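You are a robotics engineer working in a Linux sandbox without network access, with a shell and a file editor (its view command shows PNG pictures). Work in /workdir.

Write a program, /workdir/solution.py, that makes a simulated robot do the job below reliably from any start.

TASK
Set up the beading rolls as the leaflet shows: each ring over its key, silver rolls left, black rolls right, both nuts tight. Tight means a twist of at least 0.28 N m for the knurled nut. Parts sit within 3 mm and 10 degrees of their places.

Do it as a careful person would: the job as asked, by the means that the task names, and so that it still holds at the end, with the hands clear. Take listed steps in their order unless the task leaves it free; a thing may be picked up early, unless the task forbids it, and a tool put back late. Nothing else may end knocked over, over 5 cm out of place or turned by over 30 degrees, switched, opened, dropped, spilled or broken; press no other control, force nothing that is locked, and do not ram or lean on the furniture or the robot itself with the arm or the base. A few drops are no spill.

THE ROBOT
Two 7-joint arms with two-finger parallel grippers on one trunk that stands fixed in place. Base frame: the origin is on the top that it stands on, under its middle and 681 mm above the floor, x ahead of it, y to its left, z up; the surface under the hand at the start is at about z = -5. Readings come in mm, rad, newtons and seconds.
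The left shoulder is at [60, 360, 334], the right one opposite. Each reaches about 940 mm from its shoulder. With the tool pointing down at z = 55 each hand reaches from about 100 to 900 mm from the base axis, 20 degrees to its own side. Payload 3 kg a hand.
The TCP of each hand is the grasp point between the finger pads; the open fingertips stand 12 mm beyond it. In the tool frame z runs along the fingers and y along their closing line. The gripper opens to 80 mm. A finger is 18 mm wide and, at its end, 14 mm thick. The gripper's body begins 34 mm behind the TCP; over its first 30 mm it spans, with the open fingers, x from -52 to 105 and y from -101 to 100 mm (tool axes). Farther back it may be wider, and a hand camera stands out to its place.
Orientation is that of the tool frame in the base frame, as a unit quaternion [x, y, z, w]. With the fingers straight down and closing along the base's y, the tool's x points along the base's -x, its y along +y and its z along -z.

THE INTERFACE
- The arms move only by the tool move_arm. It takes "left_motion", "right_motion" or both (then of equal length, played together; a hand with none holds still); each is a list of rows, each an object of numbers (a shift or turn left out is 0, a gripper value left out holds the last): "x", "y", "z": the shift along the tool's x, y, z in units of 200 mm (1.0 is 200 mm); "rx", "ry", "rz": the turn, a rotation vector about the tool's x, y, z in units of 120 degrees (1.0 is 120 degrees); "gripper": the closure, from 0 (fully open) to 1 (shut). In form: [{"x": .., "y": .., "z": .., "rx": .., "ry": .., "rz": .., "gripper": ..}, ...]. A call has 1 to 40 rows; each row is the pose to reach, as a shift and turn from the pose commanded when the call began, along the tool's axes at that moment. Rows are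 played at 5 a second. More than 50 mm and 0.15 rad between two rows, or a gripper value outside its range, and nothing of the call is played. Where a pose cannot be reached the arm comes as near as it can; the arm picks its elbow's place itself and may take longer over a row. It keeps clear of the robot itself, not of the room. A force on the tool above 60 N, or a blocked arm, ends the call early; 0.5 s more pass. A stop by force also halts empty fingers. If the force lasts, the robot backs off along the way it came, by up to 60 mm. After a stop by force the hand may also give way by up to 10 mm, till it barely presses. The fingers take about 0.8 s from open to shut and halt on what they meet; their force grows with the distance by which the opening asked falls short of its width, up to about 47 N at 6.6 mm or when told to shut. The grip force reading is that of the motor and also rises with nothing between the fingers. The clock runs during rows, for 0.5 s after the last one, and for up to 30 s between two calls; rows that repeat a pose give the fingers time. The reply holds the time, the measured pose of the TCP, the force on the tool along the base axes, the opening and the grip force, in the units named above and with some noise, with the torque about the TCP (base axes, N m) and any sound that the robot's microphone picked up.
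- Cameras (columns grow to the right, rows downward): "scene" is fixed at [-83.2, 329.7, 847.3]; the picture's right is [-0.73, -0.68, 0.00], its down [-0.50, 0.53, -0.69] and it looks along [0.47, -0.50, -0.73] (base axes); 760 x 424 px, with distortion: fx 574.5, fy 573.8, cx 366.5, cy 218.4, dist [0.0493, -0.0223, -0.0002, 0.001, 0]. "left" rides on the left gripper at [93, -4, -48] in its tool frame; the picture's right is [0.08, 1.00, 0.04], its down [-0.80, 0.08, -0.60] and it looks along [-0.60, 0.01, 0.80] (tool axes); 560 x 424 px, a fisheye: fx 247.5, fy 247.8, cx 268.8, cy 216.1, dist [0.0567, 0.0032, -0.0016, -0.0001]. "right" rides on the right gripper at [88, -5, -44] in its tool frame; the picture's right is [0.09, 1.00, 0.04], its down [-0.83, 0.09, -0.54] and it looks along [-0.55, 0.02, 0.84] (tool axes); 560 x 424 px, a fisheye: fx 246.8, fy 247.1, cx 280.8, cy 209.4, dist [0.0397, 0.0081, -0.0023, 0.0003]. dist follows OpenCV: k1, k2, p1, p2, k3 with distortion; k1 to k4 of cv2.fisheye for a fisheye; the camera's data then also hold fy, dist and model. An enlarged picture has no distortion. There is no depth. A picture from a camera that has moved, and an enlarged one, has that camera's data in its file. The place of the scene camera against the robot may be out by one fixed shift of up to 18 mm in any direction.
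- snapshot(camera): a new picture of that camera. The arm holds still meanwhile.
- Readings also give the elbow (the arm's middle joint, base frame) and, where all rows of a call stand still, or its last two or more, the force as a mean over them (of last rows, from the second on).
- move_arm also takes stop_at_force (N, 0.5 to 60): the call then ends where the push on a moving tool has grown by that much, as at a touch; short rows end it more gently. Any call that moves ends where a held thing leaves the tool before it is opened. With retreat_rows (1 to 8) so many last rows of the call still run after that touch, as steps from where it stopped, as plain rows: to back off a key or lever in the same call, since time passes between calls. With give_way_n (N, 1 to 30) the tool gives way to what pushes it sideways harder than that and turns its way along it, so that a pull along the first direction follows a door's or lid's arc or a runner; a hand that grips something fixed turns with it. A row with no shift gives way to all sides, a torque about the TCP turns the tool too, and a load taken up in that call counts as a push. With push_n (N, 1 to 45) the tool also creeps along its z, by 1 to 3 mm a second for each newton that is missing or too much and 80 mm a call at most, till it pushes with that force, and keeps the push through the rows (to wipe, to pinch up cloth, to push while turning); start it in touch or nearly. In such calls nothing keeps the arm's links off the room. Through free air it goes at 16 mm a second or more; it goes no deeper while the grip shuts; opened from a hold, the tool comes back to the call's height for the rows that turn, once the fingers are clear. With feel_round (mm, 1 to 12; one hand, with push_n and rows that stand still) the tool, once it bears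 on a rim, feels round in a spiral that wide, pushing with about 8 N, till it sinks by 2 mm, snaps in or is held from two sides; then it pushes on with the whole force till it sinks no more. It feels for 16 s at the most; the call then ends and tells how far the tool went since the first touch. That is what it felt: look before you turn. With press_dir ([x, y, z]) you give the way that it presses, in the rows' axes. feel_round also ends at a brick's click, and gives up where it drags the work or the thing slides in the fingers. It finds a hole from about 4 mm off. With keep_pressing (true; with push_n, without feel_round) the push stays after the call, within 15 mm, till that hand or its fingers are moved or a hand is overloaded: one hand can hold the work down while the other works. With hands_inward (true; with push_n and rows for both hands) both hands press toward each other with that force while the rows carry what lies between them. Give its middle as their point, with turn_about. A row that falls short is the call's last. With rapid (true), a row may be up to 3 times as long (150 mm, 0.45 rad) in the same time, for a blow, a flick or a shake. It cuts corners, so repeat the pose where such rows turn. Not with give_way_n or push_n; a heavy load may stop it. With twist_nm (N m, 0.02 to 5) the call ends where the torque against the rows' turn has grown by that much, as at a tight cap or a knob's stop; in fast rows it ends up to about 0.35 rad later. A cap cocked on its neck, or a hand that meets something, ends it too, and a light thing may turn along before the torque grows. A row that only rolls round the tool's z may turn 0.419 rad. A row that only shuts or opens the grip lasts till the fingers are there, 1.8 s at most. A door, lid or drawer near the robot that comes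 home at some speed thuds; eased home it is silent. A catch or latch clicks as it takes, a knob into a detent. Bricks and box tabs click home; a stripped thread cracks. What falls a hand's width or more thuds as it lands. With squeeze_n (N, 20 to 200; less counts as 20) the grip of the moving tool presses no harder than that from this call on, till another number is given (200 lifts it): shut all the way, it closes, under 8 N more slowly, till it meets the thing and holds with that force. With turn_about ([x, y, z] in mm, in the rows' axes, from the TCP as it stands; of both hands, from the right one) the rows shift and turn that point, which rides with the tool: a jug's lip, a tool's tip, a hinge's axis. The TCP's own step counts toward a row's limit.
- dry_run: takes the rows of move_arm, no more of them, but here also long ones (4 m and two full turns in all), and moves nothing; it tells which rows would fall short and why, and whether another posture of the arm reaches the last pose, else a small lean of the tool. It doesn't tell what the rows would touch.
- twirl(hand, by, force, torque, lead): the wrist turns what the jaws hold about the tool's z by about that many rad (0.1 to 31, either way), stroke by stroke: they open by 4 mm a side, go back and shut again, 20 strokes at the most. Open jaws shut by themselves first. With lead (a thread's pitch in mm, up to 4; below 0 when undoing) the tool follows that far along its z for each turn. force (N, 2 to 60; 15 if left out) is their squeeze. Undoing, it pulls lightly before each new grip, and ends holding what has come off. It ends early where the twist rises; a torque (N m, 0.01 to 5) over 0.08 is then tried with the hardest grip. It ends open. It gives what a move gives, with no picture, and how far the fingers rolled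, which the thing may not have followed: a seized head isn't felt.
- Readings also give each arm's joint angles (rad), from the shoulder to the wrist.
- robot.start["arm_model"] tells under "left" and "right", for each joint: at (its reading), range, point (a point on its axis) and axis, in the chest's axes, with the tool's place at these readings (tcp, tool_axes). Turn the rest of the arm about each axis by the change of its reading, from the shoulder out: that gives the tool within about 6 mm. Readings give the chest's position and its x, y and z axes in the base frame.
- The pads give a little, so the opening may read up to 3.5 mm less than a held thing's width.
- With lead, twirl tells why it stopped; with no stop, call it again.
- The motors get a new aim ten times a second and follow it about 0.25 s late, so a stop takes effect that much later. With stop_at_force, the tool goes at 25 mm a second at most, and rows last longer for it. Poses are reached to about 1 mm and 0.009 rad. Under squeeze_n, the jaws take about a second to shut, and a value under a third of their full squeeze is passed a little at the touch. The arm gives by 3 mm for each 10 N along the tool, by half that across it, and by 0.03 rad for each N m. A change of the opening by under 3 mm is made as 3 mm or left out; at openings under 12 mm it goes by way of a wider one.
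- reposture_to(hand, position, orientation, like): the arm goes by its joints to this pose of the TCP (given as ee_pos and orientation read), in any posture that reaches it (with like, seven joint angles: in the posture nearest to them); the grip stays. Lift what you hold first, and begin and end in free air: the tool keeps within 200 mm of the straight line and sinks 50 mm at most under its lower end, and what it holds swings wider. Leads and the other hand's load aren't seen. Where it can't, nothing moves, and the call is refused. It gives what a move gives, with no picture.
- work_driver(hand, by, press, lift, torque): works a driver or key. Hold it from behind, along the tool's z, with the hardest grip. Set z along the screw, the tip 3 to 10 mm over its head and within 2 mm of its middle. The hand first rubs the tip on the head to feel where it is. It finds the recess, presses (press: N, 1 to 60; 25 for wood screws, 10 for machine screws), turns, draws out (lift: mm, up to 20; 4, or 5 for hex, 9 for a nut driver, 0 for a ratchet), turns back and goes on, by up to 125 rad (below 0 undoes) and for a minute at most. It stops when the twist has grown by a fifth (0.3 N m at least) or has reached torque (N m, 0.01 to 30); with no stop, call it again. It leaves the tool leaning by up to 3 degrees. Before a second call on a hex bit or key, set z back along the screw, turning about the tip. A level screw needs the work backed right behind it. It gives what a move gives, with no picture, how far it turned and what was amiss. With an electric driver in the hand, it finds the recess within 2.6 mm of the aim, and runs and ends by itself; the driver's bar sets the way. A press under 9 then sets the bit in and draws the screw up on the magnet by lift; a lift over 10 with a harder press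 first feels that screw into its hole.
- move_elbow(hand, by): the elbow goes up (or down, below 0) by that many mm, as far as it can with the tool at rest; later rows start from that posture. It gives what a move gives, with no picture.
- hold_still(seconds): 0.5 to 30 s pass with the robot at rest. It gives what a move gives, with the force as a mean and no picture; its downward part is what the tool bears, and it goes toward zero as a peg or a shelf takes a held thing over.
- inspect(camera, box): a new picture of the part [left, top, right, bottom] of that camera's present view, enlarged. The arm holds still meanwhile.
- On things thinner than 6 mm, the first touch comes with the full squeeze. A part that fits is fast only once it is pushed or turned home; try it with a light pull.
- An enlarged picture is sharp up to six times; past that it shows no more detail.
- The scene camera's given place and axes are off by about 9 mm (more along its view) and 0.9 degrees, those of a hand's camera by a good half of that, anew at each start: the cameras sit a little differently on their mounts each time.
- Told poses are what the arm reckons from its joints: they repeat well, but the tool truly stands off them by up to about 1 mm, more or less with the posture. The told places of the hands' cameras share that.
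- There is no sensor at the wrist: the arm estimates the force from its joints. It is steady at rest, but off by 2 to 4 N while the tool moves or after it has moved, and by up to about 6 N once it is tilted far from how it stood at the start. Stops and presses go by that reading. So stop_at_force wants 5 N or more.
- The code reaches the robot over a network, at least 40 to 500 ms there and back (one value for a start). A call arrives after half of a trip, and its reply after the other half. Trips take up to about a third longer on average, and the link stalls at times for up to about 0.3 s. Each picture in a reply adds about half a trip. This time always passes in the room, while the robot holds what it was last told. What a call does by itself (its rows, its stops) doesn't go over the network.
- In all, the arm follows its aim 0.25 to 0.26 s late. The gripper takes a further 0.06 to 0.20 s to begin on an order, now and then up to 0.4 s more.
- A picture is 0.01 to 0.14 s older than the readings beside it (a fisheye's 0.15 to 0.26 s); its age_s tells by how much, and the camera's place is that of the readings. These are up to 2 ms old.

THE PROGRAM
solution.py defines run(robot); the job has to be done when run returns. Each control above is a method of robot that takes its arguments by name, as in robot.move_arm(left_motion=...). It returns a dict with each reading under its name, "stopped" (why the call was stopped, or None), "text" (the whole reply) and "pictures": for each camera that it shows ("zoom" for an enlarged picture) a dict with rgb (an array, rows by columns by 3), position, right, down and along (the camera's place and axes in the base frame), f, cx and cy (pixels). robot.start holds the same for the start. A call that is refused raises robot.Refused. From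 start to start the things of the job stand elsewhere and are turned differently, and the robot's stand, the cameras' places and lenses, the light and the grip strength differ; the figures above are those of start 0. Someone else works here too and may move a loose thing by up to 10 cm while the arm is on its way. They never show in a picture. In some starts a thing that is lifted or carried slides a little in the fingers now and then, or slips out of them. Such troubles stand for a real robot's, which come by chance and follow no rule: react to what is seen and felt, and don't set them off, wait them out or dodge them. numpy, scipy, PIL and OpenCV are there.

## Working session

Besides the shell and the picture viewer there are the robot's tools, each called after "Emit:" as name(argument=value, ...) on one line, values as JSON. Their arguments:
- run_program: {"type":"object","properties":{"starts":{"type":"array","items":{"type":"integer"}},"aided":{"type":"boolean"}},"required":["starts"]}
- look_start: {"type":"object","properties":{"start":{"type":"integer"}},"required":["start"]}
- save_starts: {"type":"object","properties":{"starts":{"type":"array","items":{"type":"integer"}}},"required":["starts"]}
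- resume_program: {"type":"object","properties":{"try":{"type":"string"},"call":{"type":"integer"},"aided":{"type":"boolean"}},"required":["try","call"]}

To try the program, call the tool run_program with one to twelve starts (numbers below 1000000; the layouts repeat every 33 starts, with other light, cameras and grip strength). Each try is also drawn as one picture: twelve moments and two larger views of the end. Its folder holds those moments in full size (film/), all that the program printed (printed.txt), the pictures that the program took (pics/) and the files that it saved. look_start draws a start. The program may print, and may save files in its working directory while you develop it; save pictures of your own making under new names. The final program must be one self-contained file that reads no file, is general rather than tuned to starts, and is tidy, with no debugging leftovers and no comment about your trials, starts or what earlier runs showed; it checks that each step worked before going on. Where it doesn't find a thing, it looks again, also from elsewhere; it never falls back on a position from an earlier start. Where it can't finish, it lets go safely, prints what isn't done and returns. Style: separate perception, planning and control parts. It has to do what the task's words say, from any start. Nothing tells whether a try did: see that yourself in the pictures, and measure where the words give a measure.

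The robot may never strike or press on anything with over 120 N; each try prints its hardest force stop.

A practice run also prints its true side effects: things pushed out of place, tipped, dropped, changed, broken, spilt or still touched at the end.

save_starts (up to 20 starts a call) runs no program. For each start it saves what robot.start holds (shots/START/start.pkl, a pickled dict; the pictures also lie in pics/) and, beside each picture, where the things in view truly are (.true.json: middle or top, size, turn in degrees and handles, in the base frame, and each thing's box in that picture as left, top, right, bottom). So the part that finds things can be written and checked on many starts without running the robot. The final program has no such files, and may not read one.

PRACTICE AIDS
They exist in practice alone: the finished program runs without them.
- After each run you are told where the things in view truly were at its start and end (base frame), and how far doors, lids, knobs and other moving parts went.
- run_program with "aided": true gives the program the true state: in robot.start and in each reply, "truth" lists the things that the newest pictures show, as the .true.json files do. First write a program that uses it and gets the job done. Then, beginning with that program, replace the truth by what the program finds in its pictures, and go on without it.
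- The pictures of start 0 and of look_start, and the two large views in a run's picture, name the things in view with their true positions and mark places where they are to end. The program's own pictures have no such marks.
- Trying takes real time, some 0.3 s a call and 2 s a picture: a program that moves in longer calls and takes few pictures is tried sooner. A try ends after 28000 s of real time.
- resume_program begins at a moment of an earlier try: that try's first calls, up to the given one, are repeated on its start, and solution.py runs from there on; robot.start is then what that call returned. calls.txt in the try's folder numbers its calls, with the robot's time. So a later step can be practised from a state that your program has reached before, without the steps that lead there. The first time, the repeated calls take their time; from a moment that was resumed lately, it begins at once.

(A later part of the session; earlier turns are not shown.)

```bash
cd /workdir && cat src/00_head.py src/10_geometry.py src/12_solid.py src/20_camera.py
```

```text
"""Sets up the beading roll set: keyed rings, bridge, nuts and rim guide, in the leaflet's order.

The file has five parts: geometry, perception, planning, control and the job itself.
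Lengths are in mm, angles in rad and places in the base frame unless a name says otherwise.
"""
import itertools
import re
from dataclasses import dataclass, field, replace

import cv2
import numpy as np
from scipy import ndimage
from scipy.optimize import least_squares
from scipy.spatial.transform import Rotation

HANDS = ("left", "right")
DEG = np.pi / 180
UP = np.array([0.0, 0.0, 1.0])


class Trouble(Exception):
    """A step did not work; the message says which and how."""


# ======================================================================================
# Geometry
# ======================================================================================

def unit(v):
    v = np.asarray(v, float)
    return v / np.maximum(np.linalg.norm(v, axis=-1, keepdims=True), 1e-12)


def wrap(angle, period=2 * np.pi):
    return (angle + period / 2) % period - period / 2


def rot_y(angle):
    c, s = np.cos(angle), np.sin(angle)
    m = np.zeros(np.shape(angle) + (3, 3))
    m[..., 0, 0], m[..., 0, 2], m[..., 2, 0], m[..., 2, 2], m[..., 1, 1] = c, s, -s, c, 1
    return m


def rot_z(angle):
    c, s = np.cos(angle), np.sin(angle)
    m = np.zeros(np.shape(angle) + (3, 3))
    m[..., 0, 0], m[..., 0, 1], m[..., 1, 0], m[..., 1, 1], m[..., 2, 2] = c, -s, s, c, 1
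    return m


def from_rotvec(v):
    return Rotation.from_rotvec(v).as_matrix()


def to_rotvec(m):
    return Rotation.from_matrix(m).as_rotvec()


def tool_axes(yaw, pitch=0.0):
    """Fingers down, camera facing along `yaw`; a positive pitch swings the camera over the fingers."""
    return rot_z(yaw) @ rot_y(np.pi + pitch)


class Pose:
    """A frame: its origin p and its axes, the columns of R."""

    def __init__(self, p=(0, 0, 0), R=None):
        self.p = np.array(p, float)
        self.R = np.eye(3) if R is None else np.array(R, float)

    def __matmul__(self, other):
        return Pose(self.p + self.R @ other.p, self.R @ other.R)

    def inverse(self):
        return Pose(-self.R.T @ self.p, self.R.T)

    def apply(self, points):
        return np.asarray(points, float) @ self.R.T + self.p

    def local(self, points):
        return (np.asarray(points, float) - self.p) @ self.R

    def shifted(self, by):
        return Pose(self.p + by, self.R)

    def raised(self, by):
        return Pose(self.p + by * UP, self.R)

    def toward(self, other, share):
        turn = from_rotvec(share * to_rotvec(self.R.T @ other.R))
        return Pose(self.p + share * (other.p - self.p), self.R @ turn)

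    def gap(self, other):
        """The distance and the angle to another pose."""
        return np.linalg.norm(other.p - self.p), np.linalg.norm(to_rotvec(self.R.T @ other.R))

    @property
    def yaw(self):
        return np.arctan2(self.R[1, 0], self.R[0, 0])

    @property
    def tilt(self):
        return np.arccos(np.clip(self.R[2, 2], -1, 1))


def circle(radius, z, angles):
    return np.stack([radius * np.cos(angles), radius * np.sin(angles), np.full(len(angles), float(z))], -1)


def segment(a, b, count, trim=0.0):
    return np.array(a, float) + np.linspace(trim, 1 - trim, count)[:, None] * np.subtract(b, a)


class Arm:
    """Kinematics of one arm. Its joints turn about z, y, z, y, z, y, z; postures may come in batches."""

    UPPER = np.array([82.5, 0.0, 316.0])
    FORE = np.array([-82.5, 0.0, 384.0])
    WRIST = np.array([-88.0, 0.0, 207.0])

    def __init__(self, model, chest):
        self.shoulder = np.array(model["point"][0]) + [0, 0, chest[2]]
        side = np.sign(model["axis"][0][2])
        self.sense = np.array([side, 1, side, 1, side, 1, side])
        self.low, self.high = np.array(model["range"]).T

    def chain(self, q):
        """The axes of the seven links, and the places of the elbow, the wrist and the TCP."""
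        q = np.asarray(q, float) * self.sense
        axes = [rot_z(q[..., 0])]
        for i in range(1, 7):
            axes.append(axes[-1] @ (rot_y if i % 2 else rot_z)(q[..., i]))
        elbow = self.shoulder + axes[2] @ self.UPPER
        wrist = elbow + axes[3] @ self.FORE
        return axes, elbow, wrist, wrist + axes[5] @ self.WRIST

    def pose(self, q):
        axes, _, _, tcp = self.chain(q)
        return Pose(tcp, axes[6])

    def slack(self, q):
        """How far the joint that is nearest to an end of its range is from it."""
        return np.minimum(q - self.low, self.high - q).min(-1)

    def postures(self, p, R, samples=72):
        """Postures that reach the poses (p, R), each with the index of the pose that it reaches."""
        last = np.linspace(self.low[6], self.high[6], samples) * self.sense[6]
        hand = R[:, None] @ rot_z(-last)
        span = p[:, None] - hand @ self.WRIST - self.shoulder
        upper, fore = np.linalg.norm(self.UPPER), np.linalg.norm(self.FORE)
        cos_bend = ((span ** 2).sum(-1) - upper ** 2 - fore ** 2) / (2 * upper * fore)
        straight = np.arctan2(self.UPPER[0], self.UPPER[2]) - np.arctan2(self.FORE[0], self.FORE[2])
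        bend = straight + np.arccos(np.clip(cos_bend, -1, 1))
        in_fore = rot_y(-bend) @ self.UPPER + self.FORE
        in_hand = np.einsum("nkij,nki->nkj", hand, span)
        sin_roll = -in_hand[..., 1] / in_fore[..., 0]
        index, k = np.nonzero((np.abs(cos_bend) < 0.985) & (np.abs(sin_roll) < 1))
        hand, bend, in_fore, in_hand = hand[index, k], bend[index, k], in_fore[index, k], in_hand[index, k]
        first_roll = np.arcsin(sin_roll[index, k])
        found = []
        for roll in (first_roll, wrap(np.pi - first_roll)):
            flex = np.arctan2(in_fore[:, 0] * np.cos(roll), in_fore[:, 2]) - np.arctan2(in_hand[:, 0], in_hand[:, 2])
            flex = wrap(flex - 1.3) + 1.3
            m = hand @ rot_y(-flex) @ rot_z(-roll) @ rot_y(-bend)
            for s in (1, -1):
                found.append(np.stack([np.arctan2(s * m[:, 1, 2], s * m[:, 0, 2]),
                                       s * np.arccos(np.clip(m[:, 2, 2], -1, 1)),
                                       np.arctan2(s * m[:, 2, 1], -s * m[:, 2, 0]),
                                       bend, roll, flex, last[k]], -1) * self.sense)
        q, index = np.concatenate(found), np.tile(index, 4)
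        inside = self.slack(q) > 0.03
        return q[inside], index[inside]

    def follow(self, q, p, R, rounds=3):
        """The postures in which short straight moves from q to the poses (p, R) end."""
        for _ in range(rounds):
            axes, elbow, wrist, tcp = self.chain(q)
            pivots = [self.shoulder] * 3 + [elbow, wrist, wrist, tcp]
            spin = np.stack([axes[i][..., 1 if i % 2 else 2] for i in range(7)], -2)
            lever = np.stack([tcp - pivot for pivot in pivots], -2) / 1000
            rates = np.concatenate([np.cross(spin, lever), spin], -1)
            error = np.concatenate([(p - tcp) / 1000, to_rotvec(R @ np.swapaxes(axes[6], -1, -2))], -1)
            normal = np.swapaxes(rates, -1, -2) @ rates + 1e-5 * np.eye(6)
            q = q + (rates @ np.linalg.solve(normal, error[..., None]))[..., 0]
        return q

    def strain(self, q):
        """A cost that is low for a plain elbow-up posture with all joints well inside their ranges."""
        room = np.maximum(np.minimum(q - self.low, self.high - q), 0)
        twist = 0.35 * q[..., 2] ** 2 + 0.25 * q[..., 4] ** 2 + 0.1 * q[..., 0] ** 2
        return twist + 3 * np.exp(-room / 0.12).sum(-1)


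@dataclass
class Solid:
    """An upright prism from the bench up to `top`: a rectangle of half sides `half`, grown by `radius`."""
    centre: tuple
    top: float
    radius: float = 0.0
    half: tuple = (0.0, 0.0)
    yaw: float = 0.0

    def distance_in_plan(self, points):
        flat = np.abs((points[..., :2] - self.centre[:2]) @ rot_z(self.yaw)[:2, :2]) - self.half
        outside = np.maximum(flat, 0)
        return np.hypot(outside[..., 0], outside[..., 1]) + np.minimum(flat.max(-1), 0) - self.radius

    def distance(self, points):
        across, above = self.distance_in_plan(points), points[..., 2] - self.top
        return np.hypot(np.maximum(across, 0), np.maximum(above, 0)) + np.minimum(np.maximum(across, above), 0)


def pedestal_solids(shoulder):
    x, y, z = shoulder
    return [Solid((x, y), z, 60), Solid((x - 43, y), 60, 40, (75, 50)), Solid((x - 30, y), 140, 55, (38, 12))]


MAST_SOLIDS = [Solid((0, 0), 70, 52), Solid((0, 0), 150, 42, (28, 0)), Solid((-25, 0), 900, 30, (25, 8))]


# ======================================================================================
# Perception: cameras
# ======================================================================================

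SIGHT_RISE = 15 * DEG  # the middle of the view that the fingers leave free lies this far off the optical axis


class Lens:
    """Maps between pixels and directions in a camera's own frame (pinhole or fisheye)."""

    def __init__(self, picture):
        self.focal = np.array([picture["f"], picture.get("fy", picture["f"])], float)
        self.centre = np.array([picture["cx"], picture["cy"]], float)
        self.fisheye = np.array(picture["dist"][:4]) if picture.get("model") == "fisheye" else None
        self.size = np.array(picture["rgb"].shape[1::-1])

    def pixels(self, points):
        if self.fisheye is None:
            scale = 1 / np.maximum(points[..., 2], 1e-3)
        else:
            off_axis = np.hypot(points[..., 0], points[..., 1]) + 1e-9
            angle = np.arctan2(off_axis, points[..., 2])
            square = np.minimum(angle, 1.5) ** 2
            scale = angle * (1 + square * np.polyval(self.fisheye[::-1], square)) / off_axis
        return points[..., :2] * scale[..., None] * self.focal + self.centre

    def covers(self, pixels, margin=0):
        return ((pixels >= margin) & (pixels <= self.size - 1 - margin)).all(-1)


def told_camera_pose(picture):
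    axes = np.array([picture["right"], picture["down"], picture["along"]], float).T
    return Pose(picture["position"], Rotation.from_matrix(axes).as_matrix())


class HandCamera:
    """A hand's camera: how it is told to sit on the tool, and the correction that calibration finds."""

    def __init__(self, picture, tool):
        self.lens = Lens(picture)
        self.told_mount = tool.inverse() @ told_camera_pose(picture)
        self.correction = Pose()
        self.doubt = 12.0

    @property
    def mount(self):
        return self.told_mount @ self.correction


class View:
    """One enlarged picture of a hand's camera, with the place it was taken from."""

    def __init__(self, picture, camera, opening):
        self.rgb = np.ascontiguousarray(picture["rgb"], np.uint8)
        self.lens = Lens(picture)
        self.camera = camera
        self.opening = opening
        self.told = told_camera_pose(picture)
        self.shares = self.open = None

    @property
    def pose(self):
        return self.told @ self.camera.correction

    @property
    def tool(self):
        return self.told @ self.camera.told_mount.inverse()

    def project(self, points):
        return self.lens.pixels(self.pose.local(points))

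    def rays(self, pixels):
        flat = (np.asarray(pixels, float) - self.lens.centre) / self.lens.focal
        return unit(np.concatenate([flat, np.ones(flat.shape[:-1] + (1,))], -1)) @ self.pose.R.T

    def on_plane(self, pixels, z):
        rays, eye = self.rays(pixels), self.pose.p
        return eye + rays * ((z - eye[2]) / np.minimum(rays[..., 2], -1e-3))[..., None]

    def pixels_per_mm(self, point):
        return self.lens.focal[0] / max(self.pose.local(point)[2], 1.0)

    def sample(self, image, pixels):
        """The values of an image of this view's size at these pixels; zero outside it."""
        flat = np.clip(pixels, -5, 5000).reshape(-1, 2).astype(np.float32)
        padded = np.zeros((-(-len(flat) // 1024) * 1024, 2), np.float32)
        padded[:len(flat)] = flat
        values = cv2.remap(np.asarray(image, np.float32), padded.reshape(-1, 1024, 2), None, cv2.INTER_LINEAR)
        return values.reshape((len(padded),) + image.shape[2:])[:len(flat)].reshape(pixels.shape[:-1] + image.shape[2:])
```

```bash
cd /workdir && cat src/22_image.py src/24_fixture.py
```

```text
# ======================================================================================
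# Perception: colours and edges
# ======================================================================================

def chroma(rgb):
    """Colour without brightness: the logarithms of green over red and of blue over green."""
    return np.diff(np.log(np.asarray(rgb, np.float32) + 6), axis=-1)


def ramp(value, low, high):
    return np.clip((value - low) / (high - low), 0, 1)


class Palette:
    """Sorts pixels by colour, with white and the mat's green as they look in this light."""

    def __init__(self, views):
        colours = np.concatenate([cv2.GaussianBlur(v.rgb, (0, 0), 1.5)[::4, ::4].reshape(-1, 3) for v in views])
        tones, green = chroma(colours), colours[:, 1]
        pale = (np.abs(tones) < 0.25).all(1) & (tones @ [1, -1] < 0.2) & (colours.max(1) < 245)
        self.white = np.median(tones[pale & (green >= np.percentile(green[pale], 60))], 0)
        tones = tones - self.white
        greenish = (tones[:, 0] > 0.1) & (tones @ [1, -1] > 0.18) & (np.abs(tones) < 0.7).all(1)
        self.mat = np.median(tones[greenish], 0)

    def shares(self, view):
        """For each colour an image that tells, from 0 to 1, how much each pixel has it."""
        if view.shares is None:
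            rgb = cv2.GaussianBlur(view.rgb.astype(np.float32), (0, 0), 0.8)
            tone = chroma(rgb) - self.white
            cool, size = tone.sum(-1), np.linalg.norm(self.mat)
            along, across = tone @ self.mat / size ** 2, np.abs(tone @ (self.mat[::-1] * [1, -1])) / size
            blue = ramp(np.minimum(tone[..., 1], 0.6 * cool), 0.12, 0.26)
            warm, yellowness = ramp(-cool, 0.25, 0.45), tone[..., 1] / np.minimum(cool, -0.01)
            mat = ramp(along, 0.4, 0.65) * ramp(across, 0.3, 0.18) * (1 - warm) * (1 - blue)
            brass, red = warm * ramp(yellowness, 0.55, 0.68), warm * ramp(yellowness, 0.33, 0.22)
            grey = np.clip(1 - mat - blue - warm, 0, 1)
            mat_level = np.median(rgb[mat > 0.5, 1]) if (mat > 0.5).mean() > 0.02 else 80.0
            view.shares = {"mat": mat, "blue": blue, "brass": brass, "red": red, "orange": warm - brass - red,
                           "grey": grey, "lightness": rgb[..., 1] / mat_level}
            view.shares = {name: image.astype(np.float32) for name, image in view.shares.items()}
        return view.shares


def seen_in(view, points, margin=2):
    return view.lens.covers(view.project(points), margin) & ~hidden_by_fingers(view, points)


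def mean_over_views(views, images, points):
    """What the images show at these points, as a mean over the views that see them, and their number."""
    total, count = np.zeros(points.shape[:-1], np.float32), np.zeros(points.shape[:-1], np.float32)
    for view, image in zip(views, images):
        pixels = view.project(points)
        weight = view.sample(open_pixels(view), pixels)
        total += weight * view.sample(image, pixels)
        count += weight
    return total / np.maximum(count, 1e-3), count


def open_pixels(view):
    """An image that is 1 where the view is not blocked by the hand's fingers."""
    if view.open is None:
        coarse = np.stack(np.meshgrid(*(np.arange(1.5, size, 4) for size in view.lens.size)), -1)
        blocked = hidden_by_fingers(view, view.pose.p + 400 * view.rays(coarse))
        view.open = cv2.resize(1 - blocked.astype(np.float32), tuple(view.lens.size.tolist()))
    return view.open


def bench_grid(x_range, y_range, z, pitch):
    x, y = np.meshgrid(np.arange(*x_range, pitch), np.arange(*y_range, pitch), indexing="ij")
    return np.stack([x, y, np.full(x.shape, z)], -1).astype(float)


def ring_kernel(inner, outer):
    """A filter that averages over a ring, its radii in pixels."""
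    steps = np.arange(-int(outer) - 1, int(outer) + 2)
    radius = np.hypot(*np.meshgrid(steps, steps))
    kernel = np.clip(np.minimum(outer - radius, radius - inner if inner else 1) + 0.5, 0, 1)
    return (kernel / kernel.sum()).astype(np.float32)


def hidden_by_fingers(view, points):
    """Which points a finger of the camera's own hand hides."""
    eye = view.camera.mount.p
    sight = view.tool.local(points) - eye
    sight = np.where(np.abs(sight) < 1e-6, 1e-6, sight)
    hidden = np.zeros(sight.shape[:-1], bool)
    half, slack = view.opening / 2, view.camera.doubt
    for side in (-1, 1):
        for low, high in (((-9, half, -10), (9, half + 14, 12)), ((-11, half + 6, -40), (11, half + 27, -6))):
            ends = (np.array([np.subtract(low, slack), np.add(high, slack)]) * [1, side, 1] - eye)
            first, second = ends[0] / sight, ends[1] / sight
            enter, leave = np.minimum(first, second).max(-1), np.maximum(first, second).min(-1)
            hidden |= (enter < leave) & (enter < 1)
    return hidden


class Edges:
    """The edges of one view, to be compared with outlines: arrays of points and tangents, (..., 2, 3)."""

    def __init__(self, view, blur=1.0):
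        self.view = view
        shade = cv2.GaussianBlur(np.log(view.rgb.astype(np.float32) + 12), (0, 0), blur)
        self.slopes = [cv2.Sobel(shade, cv2.CV_32F, *order, scale=blur / 8) for order in ((1, 0), (0, 1))]
        self.grain = max(float(np.median(np.linalg.norm(np.dstack(self.slopes)[::4, ::4], axis=-1))), 0.004)

    def normals(self, outline):
        pixels = self.view.project(outline[..., 0, :])
        along = unit(self.view.project(outline[..., 0, :] + 0.05 * outline[..., 1, :]) - pixels)
        return pixels, along[..., ::-1] * [1, -1]

    def strength(self, pixels, normals):
        """How strongly the colour changes along the normals, in units of the picture's grain."""
        dx, dy = (self.view.sample(slope, pixels) for slope in self.slopes)
        nx, ny = normals[..., :1], normals[..., 1:]
        across, along = np.linalg.norm(dx * nx + dy * ny, axis=-1), np.linalg.norm(dx * ny - dy * nx, axis=-1)
        return np.maximum(across - along, 0) / self.grain

    def visible(self, outline):
        return seen_in(self.view, outline[..., 0, :], 3)

    def support(self, outline):
        """From 0 to 1: how well edges bear out each point of an outline."""
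        strength = self.strength(*self.normals(outline))
        return strength ** 2 / (strength ** 2 + 9)

    def best_shift(self, outline, reach):
        """The shift in the picture, up to `reach` pixels, that lays an outline best on edges, and its support."""
        pixels, normals = self.normals(outline)
        best = np.zeros(2)
        for steps in (np.arange(-reach, reach + 0.1, 1.0), np.arange(-1, 1.01, 0.2)):
            shifts = best + np.stack(np.meshgrid(steps, steps), -1).reshape(-1, 2)
            strength = self.strength(pixels + shifts[:, None], normals)
            scores = (strength / (strength + 8)).mean(1)
            best = shifts[scores.argmax()]
        return best, scores.max()

    def nearest(self, outline, reach):
        """For each point of an outline the best edge within `reach` pixels: its place, normal and weight."""
        pixels, normals = self.normals(outline)
        offsets = np.linspace(-reach, reach, int(4 * reach) + 3)
        strength = self.strength(pixels[:, None] + offsets[:, None] * normals[:, None], normals[:, None])
        before, middle, after = strength[:, :-2], strength[:, 1:-1], strength[:, 2:]
        merit = middle / (middle + 6) * np.exp(-(offsets[1:-1] / reach) ** 2)
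        merit = np.where((middle >= before) & (middle > after), merit, 0)
        at = np.arange(len(pixels)), merit.argmax(1)
        between = 0.5 * (after[at] - before[at]) / np.maximum(2 * middle[at] - before[at] - after[at], 1e-6)
        offset = offsets[1:-1][at[1]] + np.clip(between, -1, 1) * (offsets[1] - offsets[0])
        weight = np.where(merit[at] > 0, middle[at] ** 2 / (middle[at] ** 2 + 9), 0)
        return pixels + offset[:, None] * normals, normals, weight


def arc_outline(radius, z, angles, centre=(0, 0)):
    points = circle(radius, z, angles) + [centre[0], centre[1], 0]
    return np.stack([points, circle(1, 0, angles + np.pi / 2)], 1)


def line_outline(a, b, count, trim=0.1):
    return np.stack([segment(a, b, count, trim), np.tile(unit(np.subtract(b, a)), (count, 1))], 1)


def placed(outline, pose):
    return outline @ pose.R.T + np.array([pose.p, np.zeros(3)])


def full_turn(count):
    return np.arange(count) * 2 * np.pi / count


def fit_outline(edge_sets, outline_of, guess, doubt, reaches):
    """Adjusts the numbers `guess`, each good to about `doubt`, till outline_of(numbers, view) lies on edges.

    Returns the numbers and, for each view, how well each visible point is borne out (NaN if hidden).
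    """
    guess, doubt = np.array(guess, float), np.array(doubt, float)
    change = np.zeros(len(guess))

    def misses(matches, numbers):
        return [((edges.view.project(outline_of(numbers, edges.view)[:, 0]) - found) * normals).sum(-1)
                for edges, found, normals, _, _ in matches]

    def residuals(trial, matches):
        apart = misses(matches, guess + trial * doubt)
        return np.concatenate([miss * match[3] * match[4] for miss, match in zip(apart, matches)] + [0.5 * trial])

    for reach in reaches:
        matches = []
        for edges in edge_sets:
            outline = outline_of(guess + change * doubt, edges.view)
            matches.append((edges, *edges.nearest(outline, reach), edges.visible(outline)))
        change = least_squares(residuals, change, loss="cauchy", f_scale=max(0.2 * reach, 0.5), max_nfev=8,
                               args=(matches,)).x
    numbers = guess + change * doubt
    borne = [np.where(match[4], match[3] * np.exp(-(miss / (0.6 * reaches[-1])) ** 2), np.nan)
             for miss, match in zip(misses(matches, numbers), matches)]
    return numbers, borne


# ======================================================================================
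# Perception: the base with its shafts, and the calibration of the hand cameras
# ======================================================================================

LEFT, RIGHT = 1, -1


@dataclass
class Fixture:
    """The bolted base. Its frame lies on the plate's top, with x away from the robot; the keys face -x.

    The kit comes in several sizes: `scale` multiplies its nominal widths and `stretch` its heights.
    """
    pose: Pose
    scale: float = 1.0
    stretch: float = 1.0

    PLATE_HALF, PLATE_HEIGHT = (65.0, 100.0), 21.0
    BOLT = (50.0, 85.0, 5.0)
    SHAFT_X, PIN_X, HALF_SPAN = 10.0, -46.0, 36.0
    SHAFT_RADIUS, THREAD_RADIUS, TIP_RADIUS, PIN_TIP_RADIUS = 10.0, 6.0, 5.0, 2.9
    PIN_TOP, SHOULDER, SHAFT_TOP = 18.3, 108.0, 145.0

    @property
    def sizes(self):
        return np.array([self.scale, self.scale, self.stretch])

    @property
    def bench_z(self):
        return self.pose.p[2] - self.PLATE_HEIGHT * self.stretch

    @property
    def plate(self):
        return Solid(self.pose.p[:2], self.point(*self.BOLT)[2], 0, self.scale * np.array(self.PLATE_HALF), self.pose.yaw)

    def point(self, *nominal):
        return self.pose.apply(self.sizes * nominal)

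    def shaft(self, side, height):
        return self.point(self.SHAFT_X, side * self.HALF_SPAN, height)

    def landmarks(self):
        """The four bolt heads, the two pin tops, the two shoulders and the two shaft tops."""
        marks = [np.multiply(self.BOLT, (i, j, 1)) for i in (-1, 1) for j in (-1, 1)]
        for x, z in ((self.PIN_X, self.PIN_TOP), (self.SHAFT_X, self.SHOULDER), (self.SHAFT_X, self.SHAFT_TOP)):
            marks += [(x, side * self.HALF_SPAN, z) for side in (LEFT, RIGHT)]
        return self.pose.apply(self.sizes * marks)

    def landmark_outline(self, index, eye):
        """The circle round a landmark other than a bolt, as far as it shows from `eye`."""
        centre = self.landmarks()[index]
        radius = (self.PIN_TIP_RADIUS, self.SHAFT_RADIUS, self.TIP_RADIUS)[(index - 4) // 2]
        angles = full_turn(32)
        if radius == self.SHAFT_RADIUS:
            angles = np.arctan2(*(eye - centre)[1::-1]) + np.linspace(-2.2, 2.2, 32)
        return arc_outline(radius * self.scale, centre[2], angles, centre)

    def shaft_hides(self, points, eye):
        """Which points lie behind a bare shaft as seen from `eye`."""
        hidden = np.zeros(len(points), bool)
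        for side in (LEFT, RIGHT):
            axis = segment(self.shaft(side, 0), self.shaft(side, self.SHAFT_TOP), 30)
            apart = np.linalg.norm(np.cross(axis - points[:, None], unit(eye - points)[:, None]), axis=-1).min(1)
            beside = np.linalg.norm((points - axis[0])[:, :2], axis=1) > 5
            hidden |= beside & (apart < 19 * self.scale)
        return hidden


def find_plate(views, palette):
    """A first guess of the base: the one wide blue patch at about the plate's height."""
    pitch = 3.0
    grid = bench_grid((60, 720), (-900, 560), 15, pitch)
    blue, _ = mean_over_views(views, [palette.shares(v)["blue"] for v in views], grid)
    filled = ndimage.binary_fill_holes(ndimage.binary_closing(blue > 0.55, iterations=2))
    depth = ndimage.distance_transform_edt(filled) * pitch
    if depth.max() < 45:
        return None
    labels, _ = ndimage.label(ndimage.distance_transform_edt(depth < 30) * pitch <= 30)
    patch = grid[labels == labels.flat[depth.argmax()]][:, :2]
    centre, sides, angle = cv2.minAreaRect(patch.astype(np.float32))
    scale = np.clip(sum(sides) / (2 * sum(Fixture.PLATE_HALF)), 0.85, 1.2)
    return Fixture(Pose((*centre, 15), rot_z(wrap(angle * DEG + (sides[0] > sides[1]) * np.pi / 2, np.pi))), scale)


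def sight_bolts(view, palette, fixture, within):
    """The pixels at which bolt heads show as islands in the blue, by landmark index."""
    sightings = {}
    for index, bolt in enumerate(fixture.landmarks()[:4]):
        grid = bench_grid((-40, 40), (-40, 40), 0, 0.5) + bolt
        blue = view.sample(palette.shares(view)["blue"] * open_pixels(view), view.project(grid))
        labels, count = ndimage.label(ndimage.binary_opening(blue < 0.5, iterations=3))
        for label in range(1, count + 1):
            island = grid[labels == label]
            spread = np.linalg.norm(island - island.mean(0), axis=1).max() / fixture.scale
            roundness = len(island) / 4 / (np.pi * (spread * fixture.scale) ** 2)
            if 6 < spread < 12.5 and roundness > 0.68 and np.linalg.norm(island.mean(0) - bolt) < within:
                sightings[index] = view.project(island.mean(0))
    return sightings


def sight_landmarks(edges, fixture, within):
    """The pixels at which the landmarks' outlines show, by landmark index."""
    view, sightings = edges.view, {}
    marks = fixture.landmarks()
    for index in np.flatnonzero(~fixture.shaft_hides(marks, view.pose.p)):
        outlines = [fixture.landmark_outline(index, view.pose.p)] if index >= 4 else [
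            placed(hexagon_outline(8.0 * fixture.scale), Pose(marks[index], fixture.pose.R @ rot_z(turn)))
            for turn in np.arange(0, 60, 10) * DEG]
        if edges.visible(outlines[0]).all():
            reach = np.ceil(within * view.pixels_per_mm(marks[index]))
            shift, support = max((edges.best_shift(outline, reach) for outline in outlines), key=lambda s: s[1])
            if support > 0.35 and np.abs(shift).max() < reach:
                sightings[index] = view.project(marks[index]) + shift
    return sightings


def hexagon_outline(radius):
    corners = circle(radius, 0, full_turn(6))
    return np.concatenate([line_outline(corners[i - 1], corners[i], 4, 0.2) for i in range(6)])


def adjust_bundle(fixture, views, sightings):
    """Fits the base, and the corrections of the cameras, to the sightings. Returns it with the misses in pixels."""
    cameras = list(dict.fromkeys(view.camera for view in views))
    seen = [(view, list(s), np.array(list(s.values()))) for view, s in zip(views, sightings) if s]
    start = np.r_[fixture.pose.p, fixture.pose.yaw, fixture.scale, fixture.stretch]
    doubt = np.r_[30, 30, 30, 0.3, 0.2, 0.2, np.tile([5, 5, 5, 0.01, 0.01, 0.01], len(cameras)),
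                  np.full(3 * len(seen), 0.4)]

    def unpack(trial):
        change = trial * doubt
        base = start + change[:6]
        for i, camera in enumerate(cameras, 1):
            camera.correction = Pose(change[6 * i:6 * i + 3], from_rotvec(change[6 * i + 3:6 * i + 6]))
        return Fixture(Pose(base[:3], rot_z(base[3])), *base[4:]), change[6 + 6 * len(cameras):].reshape(-1, 3)

    def misses(trial):
        model, arm_errors = unpack(trial)
        marks = model.landmarks()
        return np.concatenate([view.project(marks[indices] + error) - pixels
                               for (view, indices, pixels), error in zip(seen, arm_errors)])

    best = least_squares(lambda trial: np.r_[misses(trial).ravel() / 0.3, trial], np.zeros(len(doubt)),
                         loss="soft_l1", f_scale=2.0, x_scale="jac", max_nfev=40).x
    log('bundle', len(seen), 'views', len(misses(best)), 'marks, miss', np.percentile(np.linalg.norm(misses(best), axis=1), [50, 90, 100]), 'arm', unpack(best)[1].std(0), (best * doubt)[6:18] * np.tile([1, 1, 1, 57, 57, 57], 2)) #dev
    return unpack(best)[0], np.linalg.norm(misses(best), axis=1)


def calibrate(fixture, views, palette):
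    """Locates and measures the base from views of it, and corrects the cameras that took them."""
    sightings = [sight_bolts(view, palette, fixture, 25) for view in views]
    if sum(len(s) >= 2 for s in sightings) < 4:
        raise Trouble("the bolts of the base do not show")
    fixture, _ = adjust_bundle(fixture, views, sightings)
    edge_sets = [Edges(view) for view in views]

    def support(model):
        return sum(edges.best_shift(model.landmark_outline(index, edges.view.pose.p), 3)[1]
                   for edges in edge_sets if edges.view.pixels_per_mm(model.pose.p) > 1.1 for index in range(6, 10))

    bolt_top = fixture.point(0, 0, Fixture.BOLT[2])
    fixture = max((Fixture(Pose(bolt_top - stretch * Fixture.BOLT[2] * UP, fixture.pose.R), fixture.scale, stretch)
                   for stretch in np.arange(0.78, 1.26, 0.015)), key=support)
    for within in (3.0, 1.5):
        fixture, misses = adjust_bundle(fixture, views, [sight_landmarks(e, fixture, within) for e in edge_sets])
    if len(misses) < 30 or np.median(misses) > 1:
        raise Trouble("the base does not look as expected")
    for view in views:
        view.camera.doubt, view.open = 1.5, None
    return fixture
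```

```bash
cd /workdir && cat src/26_parts.py src/40_planner.py
```

```text
# ======================================================================================
# Perception: the loose parts
# ======================================================================================

@dataclass(frozen=True)
class Kind:
    """What a part looks like. Round parts have one bore; bars have two, `half_span` from their middle."""
    name: str
    colour: str
    height: float
    radius: float
    face: float
    bore: float
    keyway: tuple = None
    half_length: float = 0.0
    half_span: float = 0.0

    def sized(self, fixture):
        s = fixture.scale
        return Kind(self.name, self.colour, self.height * fixture.stretch, self.radius * s, self.face * s,
                    self.bore * s, self.keyway and (self.keyway[0] * s, self.keyway[1] * s),
                    self.half_length * s, self.half_span * s)

    @property
    def is_bar(self):
        return self.half_length > 0

    def rim_outline(self, count):
        """The outer edge of the top face. A part's frame lies on that face, x toward the keyway or along the bar."""
        if not self.is_bar:
            return arc_outline(self.face, 0, full_turn(count))
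        corners = np.array([(1, 1, 0), (-1, 1, 0), (-1, -1, 0), (1, -1, 0)]) * [self.half_length, self.face, 0]
        return np.concatenate([line_outline(corners[i - 1], corners[i], count // (3 if i % 2 else 6))
                               for i in range(4)])

    def bore_outline(self, count):
        if self.is_bar:
            return np.concatenate([arc_outline(self.bore, 0, full_turn(count // 2), (end * self.half_span, 0))
                                   for end in (1, -1)])
        gap = 0.4 if self.keyway else np.pi / count
        return arc_outline(self.bore, 0, np.linspace(gap, 2 * np.pi - gap, count))

    def keyway_outline(self, count):
        if not self.keyway:
            return np.zeros((0, 2, 3))
        depth, half = self.keyway
        corners = [(self.bore, half, 0), (depth, half, 0), (depth, -half, 0), (self.bore, -half, 0)]
        return np.concatenate([line_outline(a, b, count // 3, 0.2) for a, b in zip(corners, corners[1:])])

    def outline(self, count=48):
        return np.concatenate([self.rim_outline(count), self.bore_outline(count), self.keyway_outline(count // 3)])


KEYWAY = (13.3, 3.0)
LONG_SPACER = Kind("long spacer", "grey", 26, 17.8, 17.6, 10.4, KEYWAY)
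SHORT_SPACER = Kind("short spacer", "grey", 16, 17.8, 17.6, 10.4, KEYWAY)
TRIPLE_RIDGED = Kind("triple ridged roll", "grey", 26, 26.0, 24.0, 10.4, KEYWAY)
TWIN_RIDGED = Kind("twin ridged roll", "grey", 30, 26.5, 24.0, 10.4, KEYWAY)
TRIPLE_GROOVED = Kind("triple grooved roll", "grey", 26, 27.2, 27.0, 10.4, KEYWAY)
TWIN_GROOVED = Kind("twin grooved roll", "grey", 30, 27.2, 27.0, 10.4, KEYWAY)
BUSH = Kind("brass bush", "brass", 16, 19.7, 19.4, 10.4, KEYWAY)
NUT = Kind("knurled nut", "red", 18, 18.0, 17.5, 6.5)
BRIDGE = Kind("steady bridge", "blue", 16, 16.0, 16.0, 6.8, None, 58.0, 36.0)
GUIDE = Kind("rim guide", "orange", 30, 11.0, 11.0, 4.5, None, 55.0, 36.0)
KINDS = (LONG_SPACER, SHORT_SPACER, TRIPLE_RIDGED, TWIN_RIDGED, TRIPLE_GROOVED, TWIN_GROOVED, BUSH, NUT, BRIDGE, GUIDE)


@dataclass(eq=False)
class Part:
    kind: Kind
    pose: Pose
    quality: float = 0.0

    @property
    def solid(self):
        kind, pose = self.kind, self.pose
        if kind.is_bar:
            return Solid(pose.p[:2], pose.p[2], 0, (kind.half_length, kind.radius), pose.yaw)
        return Solid(pose.p[:2], pose.p[2], kind.radius)


def offsets(**ranges):
    """All combinations of the given values of x, y, z, rx, ry and rz, as rows of six."""
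    values = [np.atleast_1d(ranges.get(name, 0.0)) for name in ("x", "y", "z", "rx", "ry", "rz")]
    return np.stack(np.meshgrid(*values, indexing="ij"), -1).reshape(-1, 6)


def about(reach, step):
    return np.arange(-np.ceil(reach / step), np.ceil(reach / step) + 1) * step


def nudged(pose, change, axes):
    return Pose(pose.p + axes @ change[:3], from_rotvec(axes @ change[3:]) @ pose.R)


def search_outline(outline, pose, edge_sets, changes, axes=np.eye(3)):
    """The pose, out of those nudged by `changes` along `axes`, in which an outline lies best on edges."""
    turned = from_rotvec(changes[:, 3:] @ axes.T) @ pose.R
    trials = np.einsum("nij,mkj->nmki", turned, outline)
    trials[:, :, 0] += (pose.p + changes[:, :3] @ axes.T)[:, None]
    scores = sum((edges.support(trials) * edges.view.sample(open_pixels(edges.view), edges.view.project(trials[:, :, 0])))
                 .mean(1) for edges in edge_sets)
    return nudged(pose, changes[scores.argmax()], axes)


def fit_pose(outline, pose, edge_sets, doubt, reaches, axes=np.eye(3)):
    """Refines a pose along those `axes` that have a doubt. Returns it with the outline's support in each view."""
    free = np.eye(6)[np.flatnonzero(doubt)]
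    change, borne = fit_outline(edge_sets, lambda c, _: placed(outline, nudged(pose, c @ free, axes)),
                                np.zeros(len(free)), free @ doubt, reaches)
    return nudged(pose, change @ free, axes), borne


def turn_to_keyway(kind, pose, edge_sets):
    """The ring's pose turned to where its face is broken by the keyway, and how clearly that place stands out."""
    turns = full_turn(180)
    depth, half = kind.keyway
    notch = np.array([(x, y, 0) for x in np.linspace(kind.bore + 0.9, depth - 0.5, 3) for y in about(0.7 * half, 0.35 * half)])
    notches = pose.apply(np.einsum("nij,mj->nmi", rot_z(turns), notch))
    outlines = placed(np.einsum("nij,mkj->nmki", rot_z(turns), kind.keyway_outline(12)), pose)
    score = np.zeros(len(turns))
    for edges in edge_sets:
        view = edges.view
        shade = np.log(view.sample(view.rgb, view.project(notches)).mean((1, 2)) + 12)
        usual = ndimage.median_filter(shade, 61, mode="wrap")
        evidence = np.clip(usual - shade, -0.1, 0.8) + 0.6 * edges.support(outlines).mean(1)
        score += evidence * seen_in(view, notches).all(1) * min(view.pixels_per_mm(pose.p), 3)
    best = score.argmax()
    rival = score[np.abs(wrap(turns - turns[best])) > 0.6].max()
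    return Pose(pose.p, pose.R @ rot_z(turns[best])), 1 - rival / max(score[best], 1e-6)


def locate(kind, pose, edge_sets, reach, rise=3.0):
    """Fits a part that stands upright within `reach` of a pose, its top within about `rise` of that height."""
    sharpness = max(edges.view.pixels_per_mm(pose.p) for edges in edge_sets)
    step = max(1.5 / sharpness, reach / 9)
    plain = np.concatenate([kind.rim_outline(24), kind.bore_outline(16)])
    turns = about(0.08, 0.02) if kind.is_bar else 0.0
    pose = search_outline(plain, pose, edge_sets, offsets(x=about(reach, step), y=about(reach, step), rz=turns))
    plain = np.concatenate([kind.rim_outline(48), kind.bore_outline(48)])
    wide = max(2.5, 1.2 * sharpness)
    pose, borne = fit_pose(plain, pose, edge_sets, np.array([4, 4, rise, 0, 0, 0.1 * kind.is_bar]), (wide, 0.7 * wide, 2))
    if kind.keyway:
        pose, _ = turn_to_keyway(kind, pose, edge_sets)
        pose, _ = fit_pose(kind.keyway_outline(15), pose, edge_sets, np.array([0, 0, 0, 0, 0, 0.1]), (2,))
    support = [np.sqrt(np.nan_to_num(b[:48], nan=0.2).mean() * np.nan_to_num(b[48:], nan=0.2).mean()) for b in borne]
    return Part(kind, pose, float(np.mean(sorted(support)[-2:])))


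def bar_spots(kind, share, grid, pitch):
    labels, count = ndimage.label(ndimage.binary_fill_holes(share > 0.4))
    for label in range(1, count + 1):
        patch = grid[labels == label]
        if 0.45 < len(patch) * pitch ** 2 / (4 * kind.half_length * kind.radius) < 3:
            centre, sides, angle = cv2.minAreaRect(patch[:, :2].astype(np.float32))
            if max(sides) > 1.3 * kind.half_length:
                yield Pose((*centre, patch[0, 2]), rot_z(angle * DEG + (sides[0] < sides[1]) * np.pi / 2))


def ring_spots(kind, share, grid, pitch):
    kernels = [ring_kernel(a / pitch, b / pitch) for a, b in ((kind.bore, kind.face), (kind.radius + 3, kind.radius + 10))]
    score = cv2.filter2D(share, -1, kernels[0]) - cv2.filter2D(share, -1, kernels[1])
    peaks = (score == ndimage.maximum_filter(score, int(2 * kind.radius / pitch))) & (score > 0.22)
    return [Pose(point) for point in grid[peaks]]


class PartFinder:
    """Finds the parts that stand on the bench in a set of views."""

    def __init__(self, views, palette, fixture):
        self.views, self.palette, self.fixture = views, palette, fixture
        self.edges = {view: Edges(view) for view in views}

    def face_share(self, view, name, kind, pose):
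        """The middle value of a colour image over the top face."""
        if kind.is_bar:
            face = segment((-0.6 * kind.half_span, 0, 0), (0.6 * kind.half_span, 0, 0), 16)
        else:
            face = circle((kind.bore + 2 * kind.face) / 3, 0, full_turn(16))
        return float(np.median(view.sample(self.palette.shares(view)[name], view.project(pose.apply(face)))))

    def mat_round(self, view, kind, pose):
        around = replace(kind, face=kind.radius + 8, half_length=kind.half_length and kind.half_length + 8)
        pixels = view.project(pose.apply(around.rim_outline(24)[:, 0]))
        return float(view.sample(self.palette.shares(view)["mat"], pixels).mean())

    def clear_views(self, kind, pose):
        """The best few views that show the kind's colour at a pose, with mat round it."""
        views = [view for view in self.views if seen_in(view, pose.p, 0.8 * kind.face * view.pixels_per_mm(pose.p))
                 and self.face_share(view, kind.colour, kind, pose) > 0.4 and self.mat_round(view, kind, pose) > 0.25]
        return sorted(views, key=lambda v: -v.pixels_per_mm(pose.p) * unit(v.pose.p - pose.p)[2] ** 3)[:5]

    def find(self, kinds, x_range, y_range):
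        """All parts of these kinds within the ranges, the clearest first."""
        pitch, found = 3.0, []
        for colour, height in dict.fromkeys((kind.colour, kind.height) for kind in kinds):
            grid = bench_grid(x_range, y_range, self.fixture.bench_z + height, pitch)
            share, _ = mean_over_views(self.views, [self.palette.shares(v)[colour] for v in self.views], grid)
            share *= self.fixture.plate.distance_in_plan(grid) > 4
            for kind in (k for k in kinds if (k.colour, k.height) == (colour, height)):
                for spot in (bar_spots if kind.is_bar else ring_spots)(kind, share, grid, pitch):
                    views = self.clear_views(kind, spot)
                    if views:
                        part = locate(kind, spot, [self.edges[view] for view in views], 7)
                        part.lightness = np.median([self.face_share(v, "lightness", kind, part.pose) for v in views])
                        part.rise = part.pose.p[2] - spot.p[2]
                        part.nv = len(views)
                        found.append(part)
        return sorted(found, key=lambda part: -part.quality)


# ======================================================================================
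# Planning: room for the arms, postures and routes
# ======================================================================================

HAND_BALLS = np.array(
    [(x, y, -46, 14) for x in (-8, 8) for y in np.linspace(-90, 90, 11)]
    + [(0, y, -78, 27) for y in np.linspace(-78, 78, 7)]
    + [(0, y, -118, 26) for y in (-78, -50, 50, 78)]
    + [(-41, y, z, 18) for y in (-10, 10) for z in (-55, -70)]
    + [(92, -2, -66, 27), (62, 0, -80, 11), (44, 0, -86, 11)]
    + [(0, 0, z, 48) for z in (-128, -160, -192, -222)], float)

ARM_BALLS = [
    (0, "shoulder", [(0, 70, 0, 62), (0, -70, 0, 62), (0, -35, -80, 62)]),
    (2, "shoulder", [(0, 0, 115, 72), (0, 0, 195, 62), (40, 30, 260, 62)]),
    (3, "elbow", [(0, 55, 0, 58), (0, -55, 0, 58), (-60, -20, 65, 62), (-82, 0, 140, 60)]),
    (4, "wrist", [(0, 10, -190, 58), (0, 65, -130, 45), (0, 90, -65, 42), (0, 80, 0, 55)]),
    (5, "wrist", [(0, 0, 0, 55), (-45, 0, 0, 50)])]
NEAR_SHOULDER, NEAR_WRIST = slice(0, 4), slice(-4, None)


def finger_balls(opening):
    half = opening / 2
    return np.array([(x, s * (half + out), z, r) for s in (-1, 1) for x in (-3.5, 3.5)
                     for out, z, r in ((7, 5, 7.5), (7, -5, 7.5), (16, -17, 8), (20, -28, 8))], float)


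def place_balls(balls, p, R):
    """The middles of balls, given in a frame, for a batch of poses of that frame."""
    return p[..., None, :] + balls[:, :3] @ np.swapaxes(R, -1, -2)


class Planner:
    """Chooses postures and joint routes that keep an arm off the room, the other arm and itself."""

    TRAVEL_GAP = 25.0

    def __init__(self, arms, room, joints_of):
        self.arms = arms
        self.room = room
        self.joints_of = joints_of
        self.random = np.random.default_rng(0)

    def arm_balls(self, hand, q):
        arm = self.arms[hand]
        axes, elbow, wrist, tcp = arm.chain(q)
        origins = {"shoulder": np.broadcast_to(arm.shoulder, elbow.shape), "elbow": elbow, "wrist": wrist}
        links = [(np.array(balls) * [1, arm.sense[0], 1, 1], origins[at], axes[i]) for i, at, balls in ARM_BALLS]
        middles = np.concatenate([place_balls(*link) for link in links], -2)
        return middles, np.concatenate([link[0][:, 3] for link in links]), tcp, axes[6]

    def body_balls(self, hand, q):
        """A few large balls that hold the whole arm with its hand."""
        hand_balls = np.array([(0, 60, -65, 65), (0, -60, -65, 65), (0, 0, -25, 55), (85, 0, -66, 38),
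                               (0, 0, -140, 60), (0, 0, -215, 55)], float)
        middles, radii, tcp, axes = self.arm_balls(hand, q)
        return np.concatenate([middles, place_balls(hand_balls, tcp, axes)], -2), np.r_[radii, hand_balls[:, 3]]

    def distance_to_robot(self, hand, points):
        """The distance to the mast and to the other arm with its pedestal."""
        other = HANDS[hand == "left"]
        middles, radii = self.body_balls(other, self.joints_of(other))
        square = (points ** 2).sum(-1)[..., None] - 2 * points @ middles.T + (middles ** 2).sum(-1)
        gap = (np.sqrt(np.maximum(square, 0)) - radii).min(-1) - 15
        for solid in MAST_SOLIDS + pedestal_solids(self.arms[other].shoulder):
            gap = np.minimum(gap, solid.distance(points))
        return gap

    def distance(self, hand, points, ignore=()):
        gap = np.minimum(self.room.distance(points, ignore), self.distance_to_robot(hand, points))
        for solid in pedestal_solids(self.arms[hand].shoulder):
            gap = np.minimum(gap, solid.distance(points))
        return gap

    def tool_gap(self, hand, p, R, balls, ignore=()):
        """The room round balls that ride with the tool, for a batch of tool poses."""
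        return (self.distance(hand, place_balls(balls, p, R), ignore) - balls[:, 3]).min(-1)

    def arm_gap(self, hand, q):
        """The room round the links of an arm, and between its hand and its shoulder."""
        middles, radii, tcp, axes = self.arm_balls(hand, q)
        outer = np.minimum(self.room.distance(middles[:, 4:]), self.distance_to_robot(hand, middles[:, 4:]))
        wrist = self.distance(hand, middles[:, NEAR_WRIST]) - radii[NEAR_WRIST]
        far = np.concatenate([middles[:, NEAR_WRIST], place_balls(HAND_BALLS[22:], tcp, axes)], 1)
        far_radii = np.r_[radii[NEAR_WRIST], HAND_BALLS[22:, 3]]
        own = np.linalg.norm(far[:, :, None] - middles[:, None, NEAR_SHOULDER], axis=-1)
        own = (own - far_radii[:, None] - radii[NEAR_SHOULDER]).min((1, 2))
        return np.minimum.reduce([(outer - radii[4:]).min(-1), wrist.min(-1), own + 10])

    def gap(self, hand, q, balls):
        axes, _, _, tcp = self.arms[hand].chain(q)
        return np.minimum(self.arm_gap(hand, q), self.tool_gap(hand, tcp, axes[6], balls))

    def best_postures(self, hand, p, R, then=()):
        """For each pose the best posture from which the straight moves `then` can follow, and its cost.

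        The cost is infinite where there is none.
        """
        arm = self.arms[hand]
        best, cost = np.zeros((len(p), 7)), np.full(len(p), np.inf)
        q, index = arm.postures(p, R, samples=72 if len(p) > 20 else 240)
        if not len(q):
            return best, cost
        order = np.lexsort((arm.strain(q), index))
        q, index = q[order], index[order]
        rank = np.arange(len(q)) - np.searchsorted(index, index)
        tried = np.isin(rank, (0, 3, 7, 12, 18, 26, 36)) if len(p) > 20 else rank % 2 == 0
        q, index = q[tried], index[tried]
        strain, gap, slack, moved = arm.strain(q), self.arm_gap(hand, q), arm.slack(q), q
        for next_p, next_R in then:
            moved = arm.follow(moved, next_p[index], next_R[index])
            missed = np.linalg.norm(arm.chain(moved)[3] - next_p[index], axis=-1) > 1
            strain, gap = np.maximum(strain, arm.strain(moved)), np.minimum(gap, self.arm_gap(hand, moved))
            slack = np.where(missed | (moved[:, 3] < 0.7), -1, np.minimum(slack, arm.slack(moved)))
        each = np.where((gap > 8) & (slack > 0.04), strain + 4 * np.exp(-np.maximum(gap, 0) / 20), np.inf)
        for i in np.argsort(-each):
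            best[index[i]], cost[index[i]] = q[i], each[i]
        return best, cost

    def route(self, hand, goal, balls):
        """Postures to go through, joints moving evenly between them, to get to `goal`; None if none are found."""
        arm, start = self.arms[hand], self.joints_of(hand)
        ends = np.array([start, goal])
        end_gaps = np.minimum(self.gap(hand, ends, balls), self.TRAVEL_GAP) - 2

        def free(a, b):
            q = np.linspace(a, b, int(np.abs(b - a)[:6].max() / 0.03 + abs(b[6] - a[6]) / 0.15) + 2)
            away = np.abs(q[:, None] - ends).max(-1)
            wanted = np.minimum((end_gaps + 40 * np.maximum(away - 0.15, 0)).min(-1), self.TRAVEL_GAP - 2)
            return all((self.gap(hand, q[part], balls) >= wanted[part]).all()
                       for part in (slice(len(q) // 2 % 6, None, 6), slice(None)))

        if free(start, goal):
            return [goal]
        ups, downs = self.lifted(arm, start, free), self.lifted(arm, goal, free)
        for i, j in sorted(itertools.product(range(len(ups)), range(len(downs))), key=sum)[1:]:
            if free(ups[i], downs[j]):
                return self.shortened(ups[:i + 1] + downs[j::-1], free)
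        way = self.search(arm, ups, downs, free)
        return way and self.shortened(way, free)

    @staticmethod
    def lifted(arm, q, free):
        """The posture q and those that follow it as the tool rises, as far as it can."""
        ladder, pose = [q], arm.pose(q)
        while pose.p[2] < 480:
            for _ in range(3):
                pose = pose.raised(25)
                q = arm.follow(q, pose.p, pose.R)
            if arm.slack(q) < 0.01 or arm.pose(q).gap(pose)[0] > 2 or not free(ladder[-1], q):
                break
            ladder.append(q)
        return ladder

    def search(self, arm, ups, downs, free):
        """Grows a random tree of postures from each end until the two can be joined."""
        trees = [[(q, i - 1) for i, q in enumerate(ladder)] for ladder in (ups, downs)]
        raised = np.array([0, -0.5, 0, 1.9, 0, 1.5, 0.0])

        def nearest(tree, q):
            return int(np.argmin([np.linalg.norm((node - q) * [2, 2, 2, 2, 1, 1, 0.5]) for node, _ in tree]))

        def branch(tree, i):
            return [] if i < 0 else branch(tree, tree[i][1]) + [tree[i][0]]

        for turn in range(500):
            grown, other = trees[turn % 2], trees[1 - turn % 2]
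            blend = self.random.dirichlet([1, 1, 1], 7).T * [ups[-1], downs[-1], raised]
            aim = np.clip(blend.sum(0) + self.random.normal(0, 0.2 + turn / 600, 7), arm.low + 0.1, arm.high - 0.1)
            parent = nearest(grown, aim)
            step = aim - grown[parent][0]
            q = grown[parent][0] + step * min(1, self.random.uniform(0.2, 1.2) / np.abs(step).max())
            if free(grown[parent][0], q):
                grown.append((q, parent))
                meet = nearest(other, q)
                if free(q, other[meet][0]):
                    way = branch(grown, len(grown) - 1) + branch(other, meet)[::-1]
                    return way[::-1] if turn % 2 else way
        return None

    @staticmethod
    def shortened(way, free):
        kept, i = [], 0
        while i < len(way) - 1:
            i = next(j for j in range(len(way) - 1, i, -1) if j == i + 1 or free(way[i], way[j]))
            kept.append(way[i])
        return kept

    def look_postures(self, hand, mount, eyes, target, balls, yaws=None):
        """Postures, best first with their costs, that put the camera at one of `eyes`, facing `target`."""
        yaws = np.arange(-180, 180, 20) * DEG if yaws is None else yaws
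        sight = mount.R @ [0, -np.sin(SIGHT_RISE), np.cos(SIGHT_RISE)]
        upright = tool_axes(np.asarray(yaws), np.arctan2(-sight[0], sight[2]))
        p, R = [], []
        for eye in eyes:
            swing = Rotation.align_vectors([unit(np.subtract(target, eye))], [-UP])[0].as_matrix()
            R.append(swing @ upright)
            p.append(eye - R[-1] @ mount.p)
        p, R = np.concatenate(p), np.concatenate(R)
        preference = np.repeat(np.arange(len(eyes)), len(yaws)) * 0.05
        roomy = self.tool_gap(hand, p, R, balls) > self.TRAVEL_GAP
        q, cost = self.best_postures(hand, p[roomy], R[roomy])
        cost += preference[roomy] + 0.25 * np.abs(q - self.joints_of(hand)).max(-1)
        return [(cost[i], q[i]) for i in np.argsort(cost) if np.isfinite(cost[i])]
```

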